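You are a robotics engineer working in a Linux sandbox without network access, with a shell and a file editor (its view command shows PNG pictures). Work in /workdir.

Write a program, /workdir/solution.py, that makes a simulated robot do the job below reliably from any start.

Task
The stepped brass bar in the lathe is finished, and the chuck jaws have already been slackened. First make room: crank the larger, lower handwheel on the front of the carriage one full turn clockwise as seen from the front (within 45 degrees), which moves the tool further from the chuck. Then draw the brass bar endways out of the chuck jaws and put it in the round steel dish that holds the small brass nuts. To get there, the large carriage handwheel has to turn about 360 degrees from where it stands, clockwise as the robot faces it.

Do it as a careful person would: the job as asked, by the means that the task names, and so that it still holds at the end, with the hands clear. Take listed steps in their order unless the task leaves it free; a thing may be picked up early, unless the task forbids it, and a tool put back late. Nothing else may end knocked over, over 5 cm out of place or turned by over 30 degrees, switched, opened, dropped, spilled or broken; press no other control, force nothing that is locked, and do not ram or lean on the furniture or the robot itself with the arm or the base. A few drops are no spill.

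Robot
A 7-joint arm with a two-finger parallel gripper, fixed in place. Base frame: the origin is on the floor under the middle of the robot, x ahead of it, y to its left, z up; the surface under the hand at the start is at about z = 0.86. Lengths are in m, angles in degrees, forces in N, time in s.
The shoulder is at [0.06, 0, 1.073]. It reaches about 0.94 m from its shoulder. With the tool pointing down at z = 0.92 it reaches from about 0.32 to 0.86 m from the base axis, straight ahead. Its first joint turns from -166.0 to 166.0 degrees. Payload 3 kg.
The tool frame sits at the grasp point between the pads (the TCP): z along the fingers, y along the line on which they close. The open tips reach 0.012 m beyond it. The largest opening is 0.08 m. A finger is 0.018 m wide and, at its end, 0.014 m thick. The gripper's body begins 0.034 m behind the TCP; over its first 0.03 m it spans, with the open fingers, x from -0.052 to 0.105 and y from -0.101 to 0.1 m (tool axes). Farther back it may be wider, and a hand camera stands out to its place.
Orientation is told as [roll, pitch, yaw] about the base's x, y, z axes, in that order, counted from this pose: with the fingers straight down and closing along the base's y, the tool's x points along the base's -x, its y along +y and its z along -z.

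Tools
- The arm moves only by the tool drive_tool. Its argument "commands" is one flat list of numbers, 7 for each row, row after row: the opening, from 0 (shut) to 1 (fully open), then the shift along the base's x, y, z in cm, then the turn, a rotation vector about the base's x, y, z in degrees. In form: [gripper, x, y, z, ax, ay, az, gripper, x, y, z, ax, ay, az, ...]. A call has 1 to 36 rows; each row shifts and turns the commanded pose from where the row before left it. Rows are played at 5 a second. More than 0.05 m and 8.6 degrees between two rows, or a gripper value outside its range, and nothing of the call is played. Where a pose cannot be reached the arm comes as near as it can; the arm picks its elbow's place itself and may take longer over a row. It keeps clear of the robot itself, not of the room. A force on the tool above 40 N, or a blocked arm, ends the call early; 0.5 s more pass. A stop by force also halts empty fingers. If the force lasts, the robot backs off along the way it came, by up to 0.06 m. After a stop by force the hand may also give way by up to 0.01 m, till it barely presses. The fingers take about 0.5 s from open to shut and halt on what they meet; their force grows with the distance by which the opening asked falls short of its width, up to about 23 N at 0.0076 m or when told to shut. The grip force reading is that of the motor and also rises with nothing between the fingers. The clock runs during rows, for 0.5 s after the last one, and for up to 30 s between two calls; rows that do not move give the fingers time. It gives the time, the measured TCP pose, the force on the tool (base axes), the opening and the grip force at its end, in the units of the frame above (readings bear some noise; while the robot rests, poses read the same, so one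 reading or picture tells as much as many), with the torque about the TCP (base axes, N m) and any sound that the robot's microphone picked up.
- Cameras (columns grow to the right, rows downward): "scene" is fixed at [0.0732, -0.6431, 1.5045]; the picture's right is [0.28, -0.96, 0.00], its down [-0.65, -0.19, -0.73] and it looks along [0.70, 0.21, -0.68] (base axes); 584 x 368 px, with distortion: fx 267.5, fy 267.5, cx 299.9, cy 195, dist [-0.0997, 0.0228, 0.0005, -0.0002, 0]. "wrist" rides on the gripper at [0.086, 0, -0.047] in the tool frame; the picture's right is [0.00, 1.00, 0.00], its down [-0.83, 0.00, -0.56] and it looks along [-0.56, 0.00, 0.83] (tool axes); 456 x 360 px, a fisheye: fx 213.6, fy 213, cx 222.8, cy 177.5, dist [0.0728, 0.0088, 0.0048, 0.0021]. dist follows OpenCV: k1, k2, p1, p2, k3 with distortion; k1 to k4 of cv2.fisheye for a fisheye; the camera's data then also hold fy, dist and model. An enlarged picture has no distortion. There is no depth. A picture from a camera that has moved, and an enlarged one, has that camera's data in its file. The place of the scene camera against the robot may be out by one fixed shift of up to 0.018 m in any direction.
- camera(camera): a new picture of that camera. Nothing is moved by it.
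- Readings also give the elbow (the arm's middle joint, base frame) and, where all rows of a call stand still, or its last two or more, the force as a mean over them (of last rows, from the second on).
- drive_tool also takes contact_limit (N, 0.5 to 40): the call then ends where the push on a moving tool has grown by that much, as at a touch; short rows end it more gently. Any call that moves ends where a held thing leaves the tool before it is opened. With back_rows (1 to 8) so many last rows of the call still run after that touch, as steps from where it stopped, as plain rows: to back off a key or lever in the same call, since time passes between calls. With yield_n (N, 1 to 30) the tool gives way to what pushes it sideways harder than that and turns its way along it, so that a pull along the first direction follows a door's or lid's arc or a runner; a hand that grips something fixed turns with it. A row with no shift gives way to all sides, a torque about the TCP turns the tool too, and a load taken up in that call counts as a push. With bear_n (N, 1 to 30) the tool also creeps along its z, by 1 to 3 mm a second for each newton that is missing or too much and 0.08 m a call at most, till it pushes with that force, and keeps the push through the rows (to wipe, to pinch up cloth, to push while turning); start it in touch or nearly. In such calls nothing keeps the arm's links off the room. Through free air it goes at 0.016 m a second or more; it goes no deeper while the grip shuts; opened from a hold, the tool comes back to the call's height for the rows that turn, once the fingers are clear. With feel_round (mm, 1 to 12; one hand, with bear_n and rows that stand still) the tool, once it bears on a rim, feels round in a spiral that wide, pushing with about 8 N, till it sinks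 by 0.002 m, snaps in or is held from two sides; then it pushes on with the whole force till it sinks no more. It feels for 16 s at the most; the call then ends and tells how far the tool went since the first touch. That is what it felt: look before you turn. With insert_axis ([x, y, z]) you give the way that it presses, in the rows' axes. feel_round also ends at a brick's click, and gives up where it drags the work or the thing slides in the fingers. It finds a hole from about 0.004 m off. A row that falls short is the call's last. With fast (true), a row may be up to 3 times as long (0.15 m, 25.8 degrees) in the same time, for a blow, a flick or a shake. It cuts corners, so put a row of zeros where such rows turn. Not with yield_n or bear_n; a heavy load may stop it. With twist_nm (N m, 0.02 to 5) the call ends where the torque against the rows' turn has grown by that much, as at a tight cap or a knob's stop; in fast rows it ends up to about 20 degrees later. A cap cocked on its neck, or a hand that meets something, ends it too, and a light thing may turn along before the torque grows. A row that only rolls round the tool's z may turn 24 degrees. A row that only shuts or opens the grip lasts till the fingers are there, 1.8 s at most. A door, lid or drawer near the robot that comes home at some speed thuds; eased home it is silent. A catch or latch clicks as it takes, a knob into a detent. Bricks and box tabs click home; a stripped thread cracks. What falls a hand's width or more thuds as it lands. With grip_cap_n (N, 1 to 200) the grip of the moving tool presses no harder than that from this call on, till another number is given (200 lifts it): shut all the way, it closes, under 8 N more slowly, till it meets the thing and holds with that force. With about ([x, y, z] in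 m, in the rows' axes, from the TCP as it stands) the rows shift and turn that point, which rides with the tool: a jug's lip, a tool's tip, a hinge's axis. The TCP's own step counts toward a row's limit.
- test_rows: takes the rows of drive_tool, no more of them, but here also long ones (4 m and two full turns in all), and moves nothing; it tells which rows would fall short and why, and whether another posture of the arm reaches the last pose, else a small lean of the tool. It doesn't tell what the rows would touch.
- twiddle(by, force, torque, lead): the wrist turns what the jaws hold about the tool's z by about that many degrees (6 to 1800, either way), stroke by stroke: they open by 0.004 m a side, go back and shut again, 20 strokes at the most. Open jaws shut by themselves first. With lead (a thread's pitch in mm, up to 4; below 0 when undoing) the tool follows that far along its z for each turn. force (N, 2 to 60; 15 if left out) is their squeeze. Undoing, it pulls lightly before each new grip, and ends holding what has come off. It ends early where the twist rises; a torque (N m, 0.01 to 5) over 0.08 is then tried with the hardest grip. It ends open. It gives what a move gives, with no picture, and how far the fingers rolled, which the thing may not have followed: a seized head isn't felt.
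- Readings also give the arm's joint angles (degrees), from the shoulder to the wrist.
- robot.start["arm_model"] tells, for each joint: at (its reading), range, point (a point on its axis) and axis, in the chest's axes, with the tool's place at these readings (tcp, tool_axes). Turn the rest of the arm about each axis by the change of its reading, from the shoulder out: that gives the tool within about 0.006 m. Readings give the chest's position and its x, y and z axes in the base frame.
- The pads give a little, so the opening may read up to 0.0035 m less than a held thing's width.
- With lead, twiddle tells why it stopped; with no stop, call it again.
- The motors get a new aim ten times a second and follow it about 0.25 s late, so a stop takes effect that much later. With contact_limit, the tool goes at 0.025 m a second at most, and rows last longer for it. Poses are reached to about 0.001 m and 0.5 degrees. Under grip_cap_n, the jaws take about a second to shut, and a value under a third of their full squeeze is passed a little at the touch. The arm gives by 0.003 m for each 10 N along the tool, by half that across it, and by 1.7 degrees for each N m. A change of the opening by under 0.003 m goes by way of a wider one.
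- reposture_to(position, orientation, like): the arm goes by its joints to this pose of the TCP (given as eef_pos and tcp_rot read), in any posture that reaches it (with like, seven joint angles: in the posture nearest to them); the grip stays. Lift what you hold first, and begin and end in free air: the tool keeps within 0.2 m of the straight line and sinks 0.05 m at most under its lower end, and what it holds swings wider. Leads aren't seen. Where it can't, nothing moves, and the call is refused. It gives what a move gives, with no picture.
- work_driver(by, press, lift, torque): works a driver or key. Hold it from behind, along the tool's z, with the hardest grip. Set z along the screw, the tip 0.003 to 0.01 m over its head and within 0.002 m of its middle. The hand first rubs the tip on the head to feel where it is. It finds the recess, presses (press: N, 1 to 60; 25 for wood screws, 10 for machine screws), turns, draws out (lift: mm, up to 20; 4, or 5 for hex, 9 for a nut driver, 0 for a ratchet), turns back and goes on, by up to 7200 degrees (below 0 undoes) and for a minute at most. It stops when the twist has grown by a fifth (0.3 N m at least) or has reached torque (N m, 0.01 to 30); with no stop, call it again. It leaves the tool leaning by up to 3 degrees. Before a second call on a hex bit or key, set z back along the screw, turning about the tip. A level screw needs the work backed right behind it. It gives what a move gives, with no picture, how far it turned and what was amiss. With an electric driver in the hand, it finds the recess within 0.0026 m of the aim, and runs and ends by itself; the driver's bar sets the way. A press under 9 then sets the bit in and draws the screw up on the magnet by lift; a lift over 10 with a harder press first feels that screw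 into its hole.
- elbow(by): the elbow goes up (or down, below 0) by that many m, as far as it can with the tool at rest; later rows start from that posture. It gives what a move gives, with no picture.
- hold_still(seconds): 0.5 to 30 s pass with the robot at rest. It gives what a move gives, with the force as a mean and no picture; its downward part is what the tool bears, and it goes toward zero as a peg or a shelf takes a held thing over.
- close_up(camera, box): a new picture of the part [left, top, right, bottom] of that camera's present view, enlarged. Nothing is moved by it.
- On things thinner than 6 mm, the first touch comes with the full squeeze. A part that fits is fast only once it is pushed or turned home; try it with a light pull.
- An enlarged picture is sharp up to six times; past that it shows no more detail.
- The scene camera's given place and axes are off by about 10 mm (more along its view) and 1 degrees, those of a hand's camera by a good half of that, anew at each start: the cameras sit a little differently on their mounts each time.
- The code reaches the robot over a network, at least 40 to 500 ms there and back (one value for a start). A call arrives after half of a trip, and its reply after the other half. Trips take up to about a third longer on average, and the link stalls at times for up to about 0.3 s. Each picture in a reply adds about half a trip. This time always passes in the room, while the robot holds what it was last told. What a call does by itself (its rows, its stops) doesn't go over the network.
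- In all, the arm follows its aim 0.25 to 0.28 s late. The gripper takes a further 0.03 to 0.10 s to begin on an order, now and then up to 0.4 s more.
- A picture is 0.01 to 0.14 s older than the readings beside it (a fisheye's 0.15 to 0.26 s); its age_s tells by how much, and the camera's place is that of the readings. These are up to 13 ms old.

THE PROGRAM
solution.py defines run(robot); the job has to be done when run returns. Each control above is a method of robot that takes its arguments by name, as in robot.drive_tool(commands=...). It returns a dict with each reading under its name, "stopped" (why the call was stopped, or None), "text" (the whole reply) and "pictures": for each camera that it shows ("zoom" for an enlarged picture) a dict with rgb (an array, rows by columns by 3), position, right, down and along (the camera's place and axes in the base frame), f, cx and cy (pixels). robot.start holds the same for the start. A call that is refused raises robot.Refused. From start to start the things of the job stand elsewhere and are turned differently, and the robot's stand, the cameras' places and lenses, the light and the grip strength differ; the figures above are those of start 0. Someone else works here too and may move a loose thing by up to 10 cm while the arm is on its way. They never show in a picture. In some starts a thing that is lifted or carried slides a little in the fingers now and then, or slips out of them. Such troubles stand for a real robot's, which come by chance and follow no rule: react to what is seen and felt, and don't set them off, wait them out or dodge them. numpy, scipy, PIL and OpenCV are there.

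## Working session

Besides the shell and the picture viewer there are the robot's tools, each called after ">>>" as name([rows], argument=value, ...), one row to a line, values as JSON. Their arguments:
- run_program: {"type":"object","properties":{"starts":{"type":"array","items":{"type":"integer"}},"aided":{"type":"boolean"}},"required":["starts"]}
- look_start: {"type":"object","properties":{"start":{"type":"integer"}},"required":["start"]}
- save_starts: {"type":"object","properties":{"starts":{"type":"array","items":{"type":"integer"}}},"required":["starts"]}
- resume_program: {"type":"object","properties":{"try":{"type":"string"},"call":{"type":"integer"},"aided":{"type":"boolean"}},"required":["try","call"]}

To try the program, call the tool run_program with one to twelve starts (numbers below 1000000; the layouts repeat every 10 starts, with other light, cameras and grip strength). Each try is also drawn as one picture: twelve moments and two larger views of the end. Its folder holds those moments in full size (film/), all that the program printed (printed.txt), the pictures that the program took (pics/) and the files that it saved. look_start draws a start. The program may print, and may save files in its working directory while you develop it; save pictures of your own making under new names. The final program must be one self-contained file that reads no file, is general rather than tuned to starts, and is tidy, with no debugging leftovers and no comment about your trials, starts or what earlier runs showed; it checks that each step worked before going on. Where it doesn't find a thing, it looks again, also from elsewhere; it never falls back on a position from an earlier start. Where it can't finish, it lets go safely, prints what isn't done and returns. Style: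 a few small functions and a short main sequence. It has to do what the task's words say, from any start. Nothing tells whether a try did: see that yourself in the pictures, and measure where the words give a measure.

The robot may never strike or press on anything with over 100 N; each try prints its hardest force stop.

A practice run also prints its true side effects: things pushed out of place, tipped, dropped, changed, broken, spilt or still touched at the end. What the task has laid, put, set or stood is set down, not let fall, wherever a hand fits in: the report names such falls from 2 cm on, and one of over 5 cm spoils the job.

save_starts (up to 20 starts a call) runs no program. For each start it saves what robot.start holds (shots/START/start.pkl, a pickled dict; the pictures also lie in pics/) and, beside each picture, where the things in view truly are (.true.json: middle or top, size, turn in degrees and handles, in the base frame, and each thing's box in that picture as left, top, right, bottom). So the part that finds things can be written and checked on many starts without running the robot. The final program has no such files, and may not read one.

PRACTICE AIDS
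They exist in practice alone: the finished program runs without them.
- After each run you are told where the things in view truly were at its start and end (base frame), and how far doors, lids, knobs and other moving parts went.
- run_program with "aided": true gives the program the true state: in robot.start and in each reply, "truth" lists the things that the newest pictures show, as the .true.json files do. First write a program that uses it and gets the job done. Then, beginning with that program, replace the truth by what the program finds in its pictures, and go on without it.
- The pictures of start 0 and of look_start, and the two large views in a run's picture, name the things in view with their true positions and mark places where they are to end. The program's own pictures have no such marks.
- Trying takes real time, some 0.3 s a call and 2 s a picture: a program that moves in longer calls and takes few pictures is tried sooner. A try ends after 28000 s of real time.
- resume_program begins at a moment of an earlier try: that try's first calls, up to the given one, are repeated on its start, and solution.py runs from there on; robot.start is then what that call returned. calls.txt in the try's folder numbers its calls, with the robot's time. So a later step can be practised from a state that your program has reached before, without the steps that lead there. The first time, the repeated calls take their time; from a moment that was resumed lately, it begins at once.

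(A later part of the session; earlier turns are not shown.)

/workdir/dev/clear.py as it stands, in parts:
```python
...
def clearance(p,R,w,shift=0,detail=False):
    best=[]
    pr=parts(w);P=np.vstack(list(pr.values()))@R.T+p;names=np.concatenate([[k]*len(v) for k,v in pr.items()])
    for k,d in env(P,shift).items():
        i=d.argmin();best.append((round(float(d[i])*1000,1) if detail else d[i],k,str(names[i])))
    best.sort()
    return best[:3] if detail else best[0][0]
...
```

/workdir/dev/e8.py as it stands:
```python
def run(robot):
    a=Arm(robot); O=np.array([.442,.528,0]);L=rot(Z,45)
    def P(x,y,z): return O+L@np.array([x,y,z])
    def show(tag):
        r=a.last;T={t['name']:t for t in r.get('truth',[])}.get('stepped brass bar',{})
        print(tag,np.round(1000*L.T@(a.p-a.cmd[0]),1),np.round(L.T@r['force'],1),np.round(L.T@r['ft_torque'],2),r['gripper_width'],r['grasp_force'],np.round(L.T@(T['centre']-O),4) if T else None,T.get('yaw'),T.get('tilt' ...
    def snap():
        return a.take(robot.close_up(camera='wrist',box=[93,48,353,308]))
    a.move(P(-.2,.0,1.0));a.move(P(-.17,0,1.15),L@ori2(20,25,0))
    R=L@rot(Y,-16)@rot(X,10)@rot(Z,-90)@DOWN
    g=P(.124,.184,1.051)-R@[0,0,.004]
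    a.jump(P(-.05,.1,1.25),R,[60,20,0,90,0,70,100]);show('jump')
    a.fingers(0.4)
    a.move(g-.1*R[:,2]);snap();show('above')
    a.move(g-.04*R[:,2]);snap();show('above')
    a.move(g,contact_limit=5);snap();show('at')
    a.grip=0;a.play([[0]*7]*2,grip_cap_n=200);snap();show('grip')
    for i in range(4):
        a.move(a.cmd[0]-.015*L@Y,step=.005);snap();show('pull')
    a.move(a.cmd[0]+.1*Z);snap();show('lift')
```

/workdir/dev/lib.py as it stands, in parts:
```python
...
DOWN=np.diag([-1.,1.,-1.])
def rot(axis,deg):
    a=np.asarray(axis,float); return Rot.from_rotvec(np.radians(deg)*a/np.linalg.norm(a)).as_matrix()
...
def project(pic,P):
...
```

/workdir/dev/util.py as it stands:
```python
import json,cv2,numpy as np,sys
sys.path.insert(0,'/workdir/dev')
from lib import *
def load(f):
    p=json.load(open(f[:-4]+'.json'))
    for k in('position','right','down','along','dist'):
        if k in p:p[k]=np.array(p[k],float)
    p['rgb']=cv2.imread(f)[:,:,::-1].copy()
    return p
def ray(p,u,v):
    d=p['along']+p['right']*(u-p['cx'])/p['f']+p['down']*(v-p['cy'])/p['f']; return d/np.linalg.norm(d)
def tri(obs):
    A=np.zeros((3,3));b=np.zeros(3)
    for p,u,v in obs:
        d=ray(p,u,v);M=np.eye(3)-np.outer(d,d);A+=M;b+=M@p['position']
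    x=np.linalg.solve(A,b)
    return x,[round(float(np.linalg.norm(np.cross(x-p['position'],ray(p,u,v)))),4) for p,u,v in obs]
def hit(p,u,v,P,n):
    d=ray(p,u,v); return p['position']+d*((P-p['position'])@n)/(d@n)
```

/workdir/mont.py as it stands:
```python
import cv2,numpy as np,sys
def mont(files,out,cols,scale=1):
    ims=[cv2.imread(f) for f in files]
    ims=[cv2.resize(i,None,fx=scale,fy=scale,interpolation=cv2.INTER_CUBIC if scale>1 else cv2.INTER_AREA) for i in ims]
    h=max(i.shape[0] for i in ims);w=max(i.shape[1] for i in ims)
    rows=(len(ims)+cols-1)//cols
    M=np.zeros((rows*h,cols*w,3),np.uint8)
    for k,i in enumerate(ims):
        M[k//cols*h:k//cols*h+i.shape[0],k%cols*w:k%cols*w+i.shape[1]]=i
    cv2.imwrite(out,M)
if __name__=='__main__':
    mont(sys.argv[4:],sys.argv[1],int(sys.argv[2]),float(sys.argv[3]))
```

>>> resume_program(try="009_start8", call=55, aided=true)

```text
start 8: the program crashed; ended at 109 s after 6 calls; force stops 0; side effects: none; picture: runs/010_start8/film.png
truly, at the start (base frame, m): large carriage handwheel middle [0.428, 0.514, 0.92], turned to 1890.0 degrees (shut 0.0, open 360.0); stepped brass bar middle [0.379, 0.766, 1.051], turned 45.0 degrees; steel parts dish middle [0.15, 0.481, 0.881], turned 69.0 degrees; tool post lever middle [0.461, 0.561, 1.101], turned to 0.0 degrees (shut 0.0, open 90.0); cross slide handwheel middle [0.414, 0.48, 0.998], turned to 0.0 degrees (shut 0.0, open 360.0); spare union nut middle [0.128, 0.466, 0.878], turned 115.0 degrees; spare union nut middle [0.13, 0.497, 0.878], turned 92.0 degrees; swarf-covered tool holder middle [0.458, 0.618, 1.073], turned -45.0 degrees; direction switch middle [0.182, 0.769, 0.985], turned to 45.0 degrees (shut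 -45.0, open 45.0); chuck jaw middle [0.362, 0.752, 1.045], slid to 0.0008 (shut -0.001, open 0.009)
truly, at the end (base frame, m): large carriage handwheel middle [0.442, 0.501, 0.92], turned to 2243.6 degrees (shut 0.0, open 360.0); stepped brass bar middle [0.379, 0.766, 1.051], turned 45.0 degrees; steel parts dish middle [0.15, 0.481, 0.881], turned 69.0 degrees; chuck jaw middle [0.382, 0.771, 1.075], slid to 0.0008 (shut -0.001, open 0.009); chuck jaw middle [0.362, 0.752, 1.045], slid to 0.0008 (shut -0.001, open 0.009); lathe chuck middle [0.351, 0.793, 1.052], turned to -0.0 degrees (shut 0.0, open 360.0); swarf-covered tool holder middle [0.471, 0.604, 1.073], turned -45.0 degrees; tool post lever middle [0.475, 0.547, 1.101], turned to 0.0 degrees (shut 0.0, open 90.0); top slide middle [0.505, 0.551, 1.038], slid to -0.0 (shut -0.008, open 0.03); black rubber mat middle [0.258, 0.896, 1.127], turned -45.0 degrees; cross slide middle [0.52, 0.555, 1.004], slid to 0.0 (shut -0.02, open 0.012); lathe carriage middle [0.548, 0.568, 0.967], slid to 0.1246 (shut -0.024, open 0.13); cross slide handwheel middle [0.428, 0.466, 0.998], turned to 0.2 degrees (shut 0.0, open 360.0); tailstock quill middle [0.62, 0.526, 1.052], slid to 0.0 (shut 0.0, open 0.036); small top slide handwheel middle [0.583, 0.472, 1.033], turned to 0.0 degrees (shut 0.0, open 360.0); feed lever middle [0.506, 0.441, 0.93], turned to 0.1 degrees (shut 0.0, open 50.0)
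truly, parts that move: large carriage handwheel turns from 0 (shut) to 360 (open) degrees: 1890 at the start, 1885.7 to 2243.6 on the way, 2243.6 at the end; tool post lever turns from 0 (shut) to 90 (open) degrees: 0 at the start, 0 to 0 on the way, 0 at the end; cross slide handwheel turns from 0 (shut) to 360 (open) degrees: 0 at the start, 0 to 0.2 on the way, 0.2 at the end; direction switch turns from -45 (shut) to 45 (open) degrees: 45 at the start, 45 to 45 on the way, 45 at the end; chuck jaw slides from -1 (shut) to 9 (open) mm: 0.8 at the start, 0.8 to 0.8 on the way, 0.8 at the end; top slide slides from -8 (shut) to 30 (open) mm: -0 at the start, -0 to -0 on the way, -0 at the end; cross slide slides from -20 (shut) to 12 (open) mm: 0 at the start, 0 to 0 on the way, 0 at the end; small top slide handwheel turns from 0 (shut) to 360 (open) degrees: 0 at the start, 0 to 0 on the way, 0 at the end
jump [ 0.4 -0.2  0. ] [ 0.   0.1 -0.1] [-0.01  0.02  0.  ] 0.0798 0.1 [0.1237 0.2128 1.051 ] 45.0 90 [ 51.   1.  12.  97.   5.  64. 104.]
Traceback (most recent call last):
  File "solution.py", line 83, in run
    a.move(g-.1*R[:,2]);snap();show('above')
                               ~~~~^^^^^^^^^
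  File "solution.py", line 75, in show
    print(tag,np.round(1000*L.T@(a.p-a.cmd[0]),1),np.round(L.T@r['force'],1),np.round(L.T@r['ft_torque'],2),r['gripper_width'],r['grasp_force'],np.round(L.T@(T['centre']-O),4) if T else None,T.get('yaw'),T.get('tilt'),np.round(a.q))
                                                               ~^^^^^^^^^
KeyError: 'force'
```

```bash
cd /workdir && sed -i "s/return a.take(robot.close_up(camera='wrist',box=\[93,48,353,308\]))/r=robot.close_up(camera='wrist',box=[93,48,353,308]);a.last['truth']=r.get('truth',[]);return r/" dev/e8.py && cat >> dev/lib.py <<'E'
def ori2(t,psi,lean): return rot(Z,psi)@rot(Y,t)@rot(X,-lean)@rot(Y,-90)@rot(Z,180)@DOWN
E
cat dev/lib.py dev/e8.py > solution.py
```

```text
(no output)
```

>>> resume_program(try="009_start8", call=55, aided=true)

```text
start 8: the program ran to its end; ended at 124 s after 22 calls; force stops 0; side effects: brass blank is still touched; picture: runs/011_start8/film.png
truly, at the start (base frame, m): large carriage handwheel middle [0.428, 0.514, 0.92], turned to 1890.0 degrees (shut 0.0, open 360.0); stepped brass bar middle [0.379, 0.766, 1.051], turned 45.0 degrees; steel parts dish middle [0.15, 0.481, 0.881], turned 69.0 degrees; tool post lever middle [0.461, 0.561, 1.101], turned to 0.0 degrees (shut 0.0, open 90.0); cross slide handwheel middle [0.414, 0.48, 0.998], turned to 0.0 degrees (shut 0.0, open 360.0); spare union nut middle [0.128, 0.466, 0.878], turned 115.0 degrees; spare union nut middle [0.13, 0.497, 0.878], turned 92.0 degrees; swarf-covered tool holder middle [0.458, 0.618, 1.073], turned -45.0 degrees; direction switch middle [0.182, 0.769, 0.985], turned to 45.0 degrees (shut -45.0, open 45.0); chuck jaw middle [0.362, 0.752, 1.045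], slid to 0.0008 (shut -0.001, open 0.009)
truly, at the end (base frame, m): large carriage handwheel middle [0.442, 0.501, 0.92], turned to 2243.6 degrees (shut 0.0, open 360.0); stepped brass bar middle [0.423, 0.722, 1.15], turned 30.0 degrees; steel parts dish middle [0.15, 0.481, 0.881], turned 69.0 degrees; chuck jaw middle [0.382, 0.771, 1.075], slid to 0.0008 (shut -0.001, open 0.009); chuck jaw middle [0.362, 0.752, 1.045], slid to 0.0008 (shut -0.001, open 0.009); swarf-covered tool holder middle [0.471, 0.604, 1.073], turned -45.0 degrees; chuck jaw middle [0.39, 0.779, 1.036], slid to 0.0008 (shut -0.001, open 0.009); lathe chuck middle [0.351, 0.793, 1.052], turned to -0.0 degrees (shut 0.0, open 360.0); tool post lever middle [0.475, 0.547, 1.101], turned to 0.0 degrees (shut 0.0, open 90.0); top slide middle [0.505, 0.551, 1.038], slid to -0.0 (shut -0.008, open 0.03); cross slide middle [0.52, 0.555, 1.004], slid to 0.0 (shut -0.02, open 0.012); lathe carriage middle [0.548, 0.568, 0.967], slid to 0.1246 (shut -0.024, open 0.13); tailstock quill middle [0.62, 0.526, 1.052], slid to 0.0 (shut 0.0, open 0.036); black rubber mat middle [0.258, 0.896, 1.127], turned -45.0 degrees; cross slide handwheel middle [0.428, 0.466, 0.998], turned to 0.2 degrees (shut 0.0, open 360.0); small top slide handwheel middle [0.583, 0.472, 1.033], turned to 0.0 degrees (shut 0.0, open 360.0)
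truly, parts that move: large carriage handwheel turns from 0 (shut) to 360 (open) degrees: 1890 at the start, 1890 to 2243.6 on the way, 2243.6 at the end; tool post lever turns from 0 (shut) to 90 (open) degrees: 0 at the start, 0 to 0 on the way, 0 at the end; cross slide handwheel turns from 0 (shut) to 360 (open) degrees: 0 at the start, 0 to 0.2 on the way, 0.2 at the end; direction switch turns from -45 (shut) to 45 (open) degrees: 45 at the start, 45 to 45 on the way, 45 at the end; chuck jaw slides from -1 (shut) to 9 (open) mm: 0.8 at the start, 0.8 to 0.8 on the way, 0.8 at the end; feed lever turns from 0 (shut) to 50 (open) degrees: 0.1 at the start, 0.1 to 0.1 on the way, 0.1 at the end; top slide slides from -8 (shut) to 30 (open) mm: -0 at the start, -0 to -0 on the way, -0 at the end; cross slide slides from -20 (shut) to 12 (open) mm: 0 at the start, 0 to 0 on the way, 0 at the end
jump [ 0.1  0.3 -0.3] [ 0.   0.1 -0.2] [-0.01  0.02  0.  ] 0.0798 0.1 [0.1237 0.2128 1.051 ] 45.0 90 [ 50.   1.  12.  97.   5.  64. 105.]
above [ 0.1  0.1 -0.7] [-0.1  0.1 -0.4] [-0.01 -0.04  0.02] 0.0334 0.1 [0.1237 0.2128 1.051 ] 45.0 90 [ 56.  35.  12.  63.  -4.  64. 110.]
above [ 0.4 -0.4  0.8] [ 1.8  0.5 -0.8] [-0.01 -0.01  0.04] 0.0319 0.0 [0.1237 0.2128 1.051 ] 45.0 90 [ 57.  40.  12.  63.  -4.  59. 110.]
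at [-1.2  0.5  2.4] [1.8 0.5 0.2] [0.   0.01 0.01] 0.0319 0.0 [0.1237 0.2128 1.051 ] 45.0 90 [ 58.  44.  12.  62.  -5.  57. 110.]
grip [-1.2  0.4  2. ] [ 0.3 -0.3 -0.6] [-0.04  0.04 -0.01] 0.007 35.3 [0.1245 0.2121 1.051 ] 43.0 90 [ 58.  44.  12.  62.  -5.  57. 110.]
pull [-0.6 -0.6  0. ] [0.4 0.4 0.1] [ 0.01 -0.02  0.04] 0.007 36.3 [0.1237 0.1959 1.05  ] 26.0 94 [ 56.  42.  12.  64.  -4.  56. 109.]
pull [-0.2 -0.1  0.2] [-0.2 -0.1 -0.3] [-0.04 -0.03  0.01] 0.007 36.2 [0.1237 0.1817 1.05  ] 28.0 94 [ 55.  41.  12.  66.  -4.  55. 108.]
pull [ 0.3 -0.6 -0.6] [0.1 0.1 1. ] [ 0.01 -0.    0.01] 0.007 35.9 [0.1252 0.1662 1.049 ] 30.0 94 [ 54.  40.  12.  68.  -3.  54. 106.]
pull [-0.2 -1.6  0.3] [ 0.2 -0.5 -0.3] [-0.08  0.   -0.01] 0.007 36.0 [0.1245 0.1499 1.05  ] 30.0 93 [ 52.  39.  12.  70.  -2.  53. 105.]
lift [-0.9 -1.7 -0.3] [ 0.5  0.4 -0.8] [-0.   -0.01  0.02] 0.007 36.4 [0.1237 0.1506 1.15  ] 31.0 93 [ 54.  39.  12.  55.  -2.  68. 106.]
```

```bash
cd /workdir && ls runs/011_start8/pics; python mont.py /tmp/m.png 3 1 runs/011_start8/pics/*zoom.png
```

```text
080_zoom.json
080_zoom.png
082_zoom.json
082_zoom.png
084_zoom.json
084_zoom.png
087_zoom.json
087_zoom.png
089_zoom.json
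089_zoom.png
091_zoom.json
091_zoom.png
093_zoom.json
093_zoom.png
096_zoom.json
096_zoom.png
098_zoom.json
098_zoom.png
```

View /tmp/m.png

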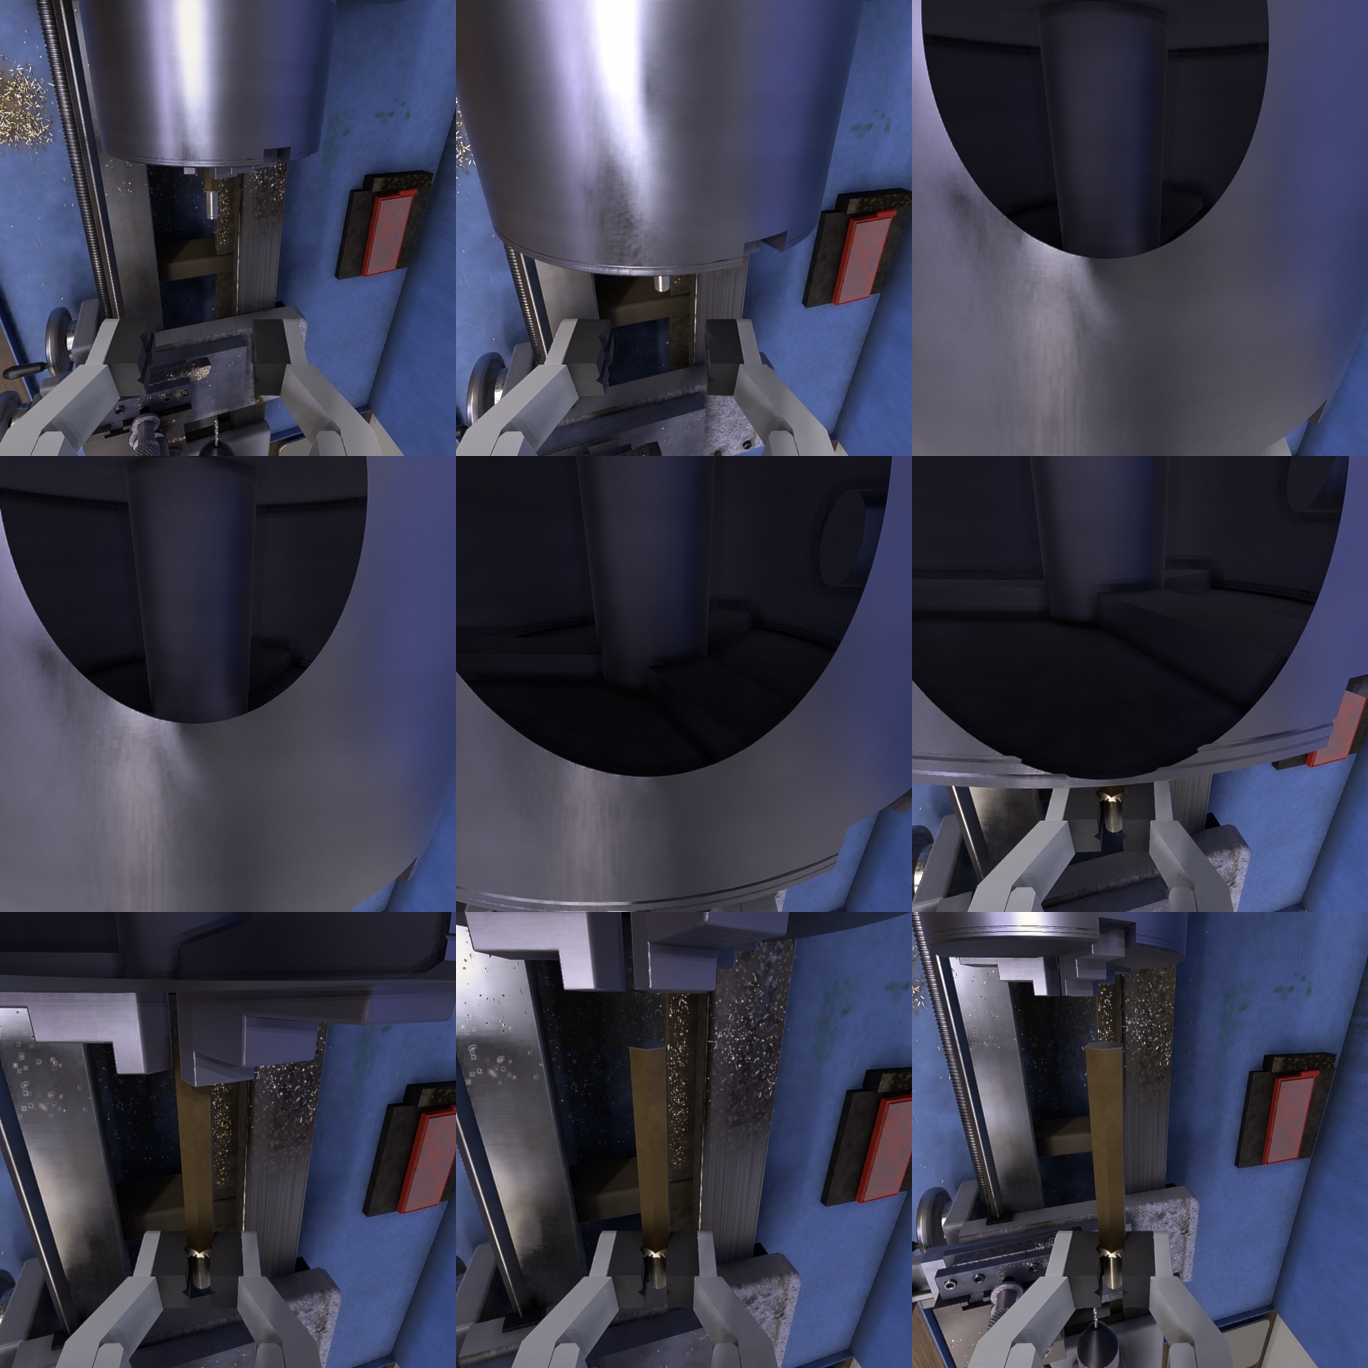

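```bash
cd /workdir && cat > dev/c7.py <<'E'
from clear import *
from scipy.optimize import minimize
def H(th): return np.array([-.055,-.034*np.sin(np.radians(th))-.02*th/360,.918+.034*np.cos(np.radians(th))])
def pose(th,t,lean,x,psi,z):
    R=ori2(t,psi,lean); return H(th)-R@[x/1000,0,z/1000],R
if __name__=='__main__':
  for th,x in[(120,-1.5),(135,-2),(150,-2.5),(165,-2.5),(180,-2.5),(195,-2),(210,-1),(225,0),(240,0),(270,0)]:
    for psi,z in((10,5),(20,5),(20,6.5),(25,6.5)):
        best=max((min(clearance(*pose(th,t,l,x,psi,z),w,.02*th/360) for w in(.028,)),t,l) for t in range(14,42,2) for l in range(0,36,4))
        print(th,x,psi,z,best[1:],clearance(*pose(th,best[1],best[2],x,psi,z),.028,.02*th/360,detail=True))
E
cd dev && time python c7.py
```

```text
120 -1.5 10 5 (24, 24) [(9.3, 'table', 'body'), (13.1, 'small', 'cam'), (14.3, 'shandle', 'cam')]
120 -1.5 20 5 (26, 24) [(9.6, 'shandle', 'cam'), (10.3, 'feed', 'body'), (11.4, 'table', 'body')]
120 -1.5 20 6.5 (32, 32) [(9.8, 'table', 'body'), (9.9, 'wheel', 'fp'), (10.1, 'feed', 'body')]
120 -1.5 25 6.5 (30, 32) [(6.2, 'feed', 'body'), (7.4, 'table', 'body'), (9.4, 'wheel', 'fp')]
135 -2 10 5 (26, 20) [(6.5, 'small', 'cam'), (8.5, 'table', 'box'), (12.4, 'lip', 'fm')]
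135 -2 20 5 (26, 20) [(7.9, 'feed', 'body'), (8.2, 'small', 'cam'), (8.5, 'table', 'box')]
135 -2 20 6.5 (26, 20) [(9.2, 'feed', 'body'), (9.2, 'small', 'cam'), (9.2, 'table', 'box')]
135 -2 25 6.5 (22, 20) [(4.0, 'feed', 'body'), (4.3, 'table', 'box'), (4.5, 'shandle', 'cam')]
150 -2.5 10 5 (26, 20) [(3.6, 'table', 'box'), (7.0, 'small', 'cam'), (7.4, 'lip', 'fm')]
150 -2.5 20 5 (28, 20) [(6.0, 'table', 'box'), (6.7, 'small', 'cam'), (7.6, 'lip', 'fm')]
150 -2.5 20 6.5 (28, 20) [(6.7, 'table', 'box'), (7.8, 'lip', 'fm'), (7.9, 'small', 'cam')]
150 -2.5 25 6.5 (40, 32) [(5.6, 'feed', 'body'), (6.7, 'wheel', 'fp'), (7.1, 'table', 'fm')]
165 -2.5 10 5 (38, 28) [(3.7, 'table', 'fm'), (4.2, 'small', 'cam'), (6.4, 'lip', 'fm')]
165 -2.5 20 5 (40, 28) [(3.9, 'table', 'fm'), (5.0, 'feed', 'body'), (5.3, 'small', 'cam')]
165 -2.5 20 6.5 (40, 28) [(4.8, 'table', 'fm'), (5.7, 'small', 'cam'), (5.9, 'feed', 'body')]
165 -2.5 25 6.5 (30, 20) [(5.0, 'feed', 'body'), (5.0, 'lip', 'fm'), (5.9, 'table', 'box')]
180 -2.5 10 5 (30, 20) [(3.9, 'table', 'box'), (4.1, 'small', 'cam'), (5.0, 'lip', 'fm')]
180 -2.5 20 5 (32, 20) [(4.4, 'small', 'cam'), (4.8, 'table', 'fm'), (4.9, 'lip', 'fm')]
180 -2.5 20 6.5 (40, 24) [(4.9, 'table', 'fm'), (6.5, 'small', 'cam'), (6.8, 'shandle', 'body')]
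180 -2.5 25 6.5 (40, 24) [(4.9, 'table', 'fm'), (6.1, 'feed', 'body'), (7.0, 'lip', 'fm')]
195 -2 10 5 (40, 20) [(6.0, 'shandle', 'body'), (6.0, 'table', 'fm'), (6.8, 'small', 'cam')]
195 -2 20 5 (38, 20) [(5.9, 'table', 'fm'), (7.7, 'lip', 'fm'), (8.0, 'wheel', 'fp')]
195 -2 20 6.5 (38, 20) [(6.8, 'table', 'fm'), (8.3, 'shandle', 'body'), (8.3, 'small', 'cam')]
195 -2 25 6.5 (38, 20) [(6.8, 'table', 'fm'), (7.8, 'wheel', 'fp'), (7.9, 'feed', 'body')]
210 -1 10 5 (34, 16) [(9.7, 'table', 'fm'), (10.4, 'small', 'cam'), (11.8, 'lip', 'fm')]
210 -1 20 5 (34, 16) [(9.6, 'wheel', 'fp'), (9.7, 'table', 'fm'), (10.3, 'lip', 'fm')]
210 -1 20 6.5 (34, 16) [(10.5, 'table', 'fm'), (10.7, 'small', 'cam'), (10.8, 'lip', 'fm')]
210 -1 25 6.5 (32, 16) [(9.6, 'wheel', 'fp'), (9.8, 'lip', 'fm'), (10.4, 'table', 'fm')]
225 0 10 5 (32, 16) [(12.5, 'wheel', 'fp'), (13.8, 'shandle', 'body'), (14.2, 'table', 'fm')]
225 0 20 5 (30, 12) [(11.1, 'wheel', 'fp'), (11.7, 'table', 'box'), (11.9, 'small', 'cam')]
225 0 20 6.5 (30, 12) [(12.0, 'wheel', 'fp'), (12.3, 'small', 'cam'), (12.4, 'table', 'box')]
225 0 25 6.5 (30, 12) [(10.6, 'wheel', 'fp'), (11.9, 'small', 'cam'), (12.4, 'table', 'box')]
240 0 10 5 (26, 8) [(12.1, 'wheel', 'fp'), (14.0, 'table', 'box'), (14.8, 'small', 'cam')]
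240 0 20 5 (32, 8) [(10.1, 'wheel', 'fp'), (10.4, 'small', 'cam'), (11.5, 'shandle', 'body')]
240 0 20 6.5 (24, 8) [(10.3, 'wheel', 'fp'), (12.1, 'table', 'box'), (15.3, 'small', 'cam')]
240 0 25 6.5 (32, 8) [(9.9, 'wheel', 'fp'), (10.1, 'shandle', 'body'), (10.1, 'small', 'cam')]
270 0 10 5 (14, 16) [(14.6, 'wheel', 'fp'), (16.1, 'shandle', 'body'), (16.5, 'table', 'box')]
270 0 20 5 (14, 8) [(11.3, 'wheel', 'fp'), (12.7, 'lip', 'box'), (16.8, 'table', 'box')]
270 0 20 6.5 (14, 8) [(12.4, 'wheel', 'fp'), (14.0, 'lip', 'box'), (17.2, 'table', 'box')]
270 0 25 6.5 (14, 4) [(11.2, 'wheel', 'fp'), (11.6, 'lip', 'box'), (17.7, 'table', 'box')]
real	1m11.167s
user	0m57.467s
sys	0m0.467s
```

```bash
cd /workdir && for s in 8 18 10; do cat runs/009_start$s/printed.txt | cut -c1-150; done
```

```text
err [-0.0015  0.0015 -0.0015]
grip [0 0 0] F[-1  0  0] 0.0169 -4 | 30 [-1  1  1] F[-2  2  2] 0.0169 23 158
grip [0 0 0] F[-2  0  0] 0.0175 24 | 60 [ 0 -1  2] F[-1  0  2] 0.0181 54 156
grip [ 1 -2  0] F[ 3 -2  0] 0.0181 54 | 90 [ 1 -4  2] F[ 1 -9  4] 0.0197 81 153
grip [ 1 -4  1] F[ 4 -8  3] 0.0201 83 | 120 [ 0 -2  0] F[-1 -5  0] 0.0192 122 152
grip [ 0 -1  0] F[ 0 -2  0] 0.0194 125 | 150 [ 0 -1  1] F[ 3 -1  2] 0.0186 153 154
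grip [-1  0  0] F[-1  1  0] 0.0184 155 | 180 [-1 -2  1] F[-3 -3  2] 0.0194 181 152
grip [-2 -2  1] F[-2 -1  0] 0.0193 182 | 210 [-2 -3  1] F[-4 -4  2] 0.0187 212 158
grip [ 1 -1  1] F[ 4 -5  2] 0.02 214 | 240 [-1 -3  0] F[ 1 -7  0] 0.0186 240 161
grip [ 0 -2  1] F[ 1 -6  0] 0.0187 241 | 270 [-1 -3 -1] F[ 0 -5 -2] 0.0175 268 163
grip [ 0 -2  0] F[ 2 -4  0] 0.0176 268 | 300 [-2  0 -1] F[-1 -2 -3] 0.0167 293 162
grip [-1 -1  0] F[ 0  0 -1] 0.0168 294 | 330 [-1  1  1] F[-5  4  2] 0.0168 322 160
grip [-1  1  0] F[-3  2  0] 0.0165 324 | 360 [-1  2  2] F[-4  3  3] 0.0165 353 158
err [-0.0015  0.0015  0.0015]
grip [ 0  0 -1] F[ 3 -1  0] 0.017 -4 | 30 [-1  1  0] F[-3 -1  2] 0.0171 24 158
grip [ 0  1 -1] F[-1  0 -1] 0.0174 25 | 60 [-1 -1  1] F[0 1 3] 0.0178 54 156
grip [-1 -1  0] F[ 1 -1  1] 0.0176 55 | 90 [-1 -3  1] F[-2 -7  4] 0.0188 82 153
grip [ 1 -3  1] F[ 3 -6  3] 0.0194 83 | 120 [ 1 -4  0] F[ 3 -7  1] 0.0194 115 152
grip [ 0 -2  1] F[ 1 -4  0] 0.0191 119 | 150 [ 0 -2  1] F[ 2 -3  0] 0.0184 149 154
grip [0 0 1] F[-1  1  0] 0.0181 152 | 180 [-1 -2  1] F[ 1 -3  3] 0.0192 179 153
grip [-1 -2  1] F[-1  1  0] 0.0186 179 | 210 [-1 -3  0] F[-5 -4  2] 0.0185 207 158
grip [ 1 -1  2] F[ 1 -2  4] 0.0194 211 | 240 [-1 -3 -1] F[ 0 -7  1] 0.0175 237 162
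grip [ 0 -2  1] F[ 1 -4  2] 0.0177 237 | 270 [-2 -2 -2] F[-4 -4 -3] 0.0169 264 163
grip [ 0 -2  0] F[ 2 -3  0] 0.0166 264 | 300 [-2 -1 -1] F[-4 -1 -2] 0.0165 294 162
grip [-1  0  0] F[ 3 -1  0] 0.0166 294 | 330 [-1  2  1] F[-4  4  0] 0.0164 321 160
grip [0 0 1] F[-2  3  1] 0.0168 325 | 360 [-1  2  2] F[-2  3  3] 0.0169 353 158
err [ 0.0015 -0.0015  0.0015]
grip [-2 -1  0] F[1 0 0] 0.013 4 | 30 [-1  1  0] F[-2  2  1] 0.0131 32 124
grip [0 1 0] F[1 1 0] 0.0136 32 | 60 [0 1 0] F[0 2 1] 0.0142 63 122
grip [0 1 0] F[-1  2  0] 0.0139 63 | 90 [1 3 1] F[1 6 2] 0.0152 90 117
grip [-1  1 -1] F[-1  4  0] 0.0151 90 | 120 [0 0 1] F[2 0 2] 0.0169 116 106
grip [-1  0  0] F[-2  0  0] 0.0169 116 | 150 [-1 -2  0] F[ 0 -3  1] 0.0187 144 97
grip [-1 -1  0] F[-2 -1  0] 0.0185 146 | 180 [-2 -2  0] F[-2 -4  1] 0.0196 174 90
STOP stopped in row 4: the held thing left the tool; the commanded pose is now the measured one
grip [0 0 0] F[0 1 0] 0.021 176 | 210 [0 0 0] F[0 0 1] 0.019 186 95
STOP stopped in row 4: the held thing left the tool; the commanded pose is now the measured one
grip [-1 -2  0] F[-1 -1  4] 0.0168 201 | 240 [0 0 0] F[-1  0  3] 0.0161 211 110
STOP stopped in row 6: the held thing left the tool; the commanded pose is now the measured one
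grip [ 1 -3  1] F[ 1 -6  5] 0.0136 222 | 270 [0 0 0] F[ 0 -1  3] 0.0017 230 122
grip [-1  0 -1] F[ 0  0 -1] 0.0002 228 | 300 [ 0  0 -2] F[ 0 -1  0] 0.0002 228 127
grip [ 0  1 -2] F[0 0 0] 0.0 228 | 330 [-1  1 -2] F[0 0 0] 0.0 228 126
grip [ 0  1 -2] F[ 0  0 -1] 0.0 228 | 360 [-1  2  0] F[ 0  0 -1] 0.0 228 125
```

```bash
cd /workdir && grep -l geo.pkl dev/e*.py | xargs cat; cat runs/011_start8/pics/080_zoom.json; echo; cat shots/0/pics/000_wrist.json; python mont.py /tmp/m.png 5 0.65 shots/{0,1,2,3,4,5,6,7,8,9,10,11,12,13,14,15,16,17,18,19}/pics/000_wrist.png
```

```text
def run(robot):
    a=Arm(robot); O,L,T=truth_frame(robot.start); out=[]
    def P(x,y,z): return O+L@np.array([x,y,z])
    def keep(z): out.append((a.p,a.R,a.last['gripper_width'],z))
    def view(c,t,half,roll=0):
        p,R=look_pose(P(*c),P(*t),L)
        if roll:
            R2=rot(P(*t)-P(*c),roll)@R; p=P(*c)-R2@np.array([0.086,0,-0.047]); R=R2
        a.move(p,R); a.move(p,R); print(c,np.round(a.p-p,4),a.q); keep(zoom(robot,'wrist',P(*t),half))
    view((-0.25,0.1,1.25),(-0.1,0.1,0.86),130)
    for g in(1,0.5,0):
        a.fingers(g); a.fingers(g); keep(robot.close_up(camera='wrist',box=[93,190,353,330])['pictures']['zoom'])
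    a.fingers(1)
    view((-0.25,0.1,1.2),(-0.1,0.1,0.86),130,60)
    view((-0.2,0.1,1.2),(-0.1,0.1,0.86),130,-60)
    view((-0.3,0.1,1.1),(-0.03,0.05,0.9),110)
    view((-0.25,0.2,1.05),(-0.03,0.0,0.92),90)
    view((-0.15,0.22,1.0),(-0.04,0.0,0.92),90)
    view((-0.25,0.0,1.05),(-0.03,-0.02,0.94),90)
    view((-0.22,-0.15,1.05),(-0.03,-0.03,0.94),90)
    view((-0.15,0.0,1.25),(0.05,0.05,1.03),90)
    view((-0.15,0.2,1.25),(0.1,0.16,1.05),110)
    view((-0.15,0.2,1.13),(0.1,0.16,1.05),110)
    view((0.03,0.16,1.3),(0.1,0.16,1.05),110)
    view((0.05,0.25,1.3),(0.1,0.12,1.05),110,20)
    view((-0.3,0.32,1.15),(-0.188,0.321,0.88),70)
    view((-0.3,0.15,1.05),(-0.188,0.321,0.88),70)
    pickle.dump(out,open('geo.pkl','wb'))
{"position": [0.3269, 0.7567, 1.2061], "right": [0.6785, 0.6812, 0.2748], "down": [0.5653, -0.7232, 0.3968], "along": [0.469, -0.1139, -0.8758], "f": 301.9, "cx": 227.4, "cy": 226.7, "age_s": 0.171}
{"position": [0.4137, -0.0923, 1.3159], "right": [-0.0009, 1.0, 0.0003], "down": [0.8272, 0.0006, 0.5619], "along": [0.5619, 0.0008, -0.8272], "f": 213.6, "cx": 222.8, "cy": 177.5, "fy": 213.0, "dist": [0.0728, 0.0088, 0.0048, 0.0021], "model": "fisheye", "age_s": 0.224}
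```

View /tmp/m.png

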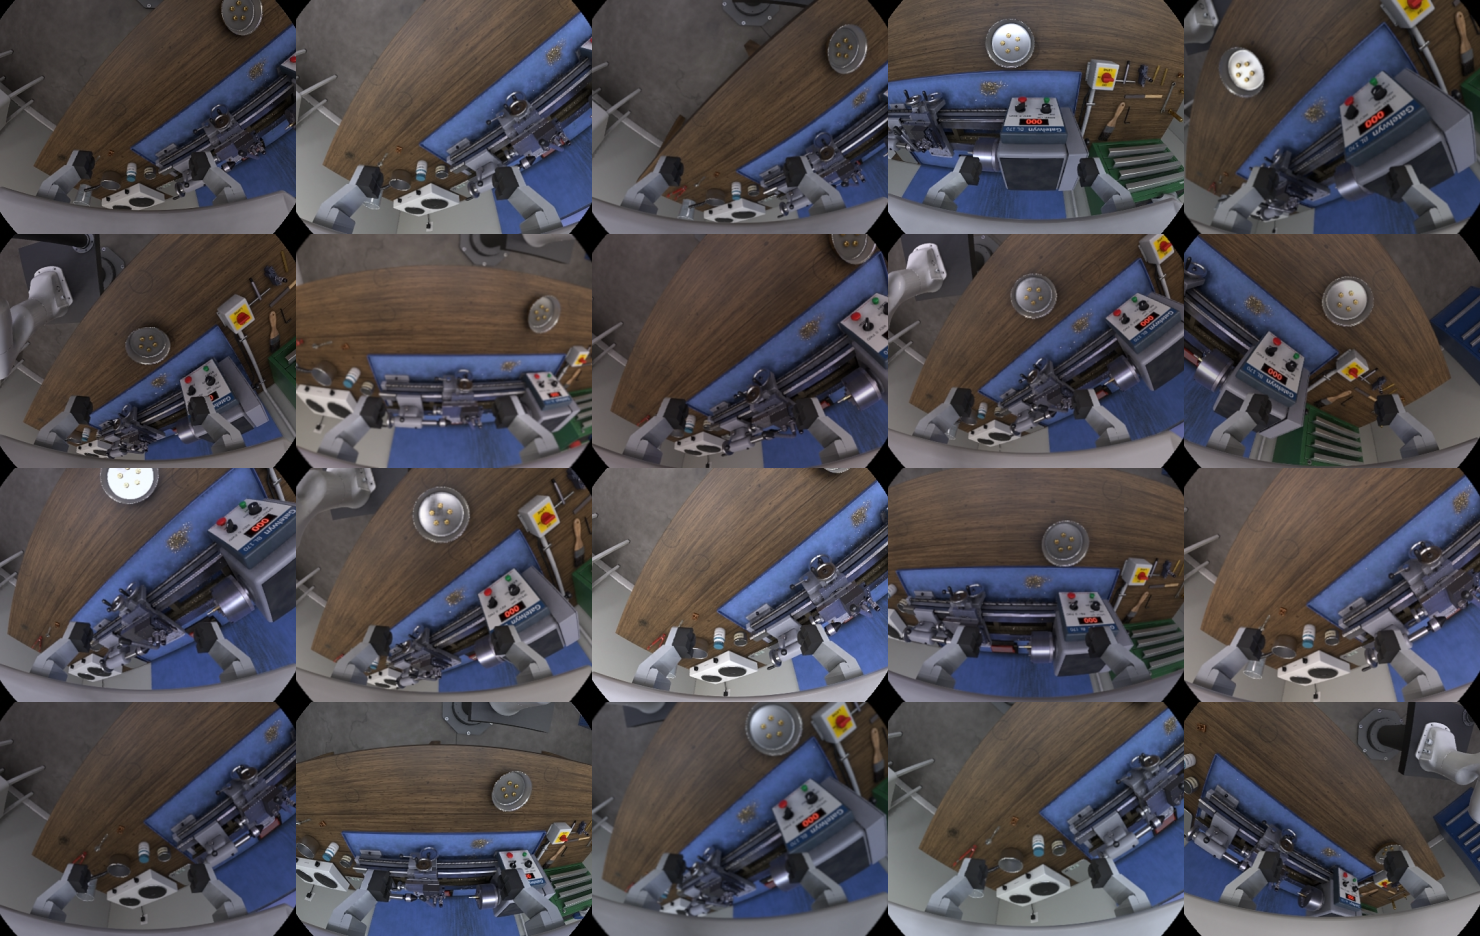

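```bash
cd /workdir && cat > dev/v1.py <<'E'
from util import *
out=pickle.load(open('/workdir/dev/geo_c.pkl','rb'))
ims=[]
c=np.array([.448,.032,0])
for i in(16,17):
    z=out[i][3];im=cv2.resize(z['rgb'][:,:,::-1],None,fx=1.6,fy=1.6,interpolation=cv2.INTER_CUBIC).copy()
    for r,h,col in((.075,.902,(0,0,255)),(.056,.873,(0,255,0)),(.066,.873,(255,255,0))):
        a=np.linspace(0,6.28,40);uv=project(z,c+np.stack([r*np.cos(a),r*np.sin(a),h+0*a],1))
        for u,v in uv:cv2.circle(im,(int((u+.5)*1.6),int((v+.5)*1.6)),1,col,-1)
    ims.append(im)
cv2.imwrite('/tmp/m.png',np.hstack(ims))
E
cd dev && python v1.py
```

```text
(no output)
```

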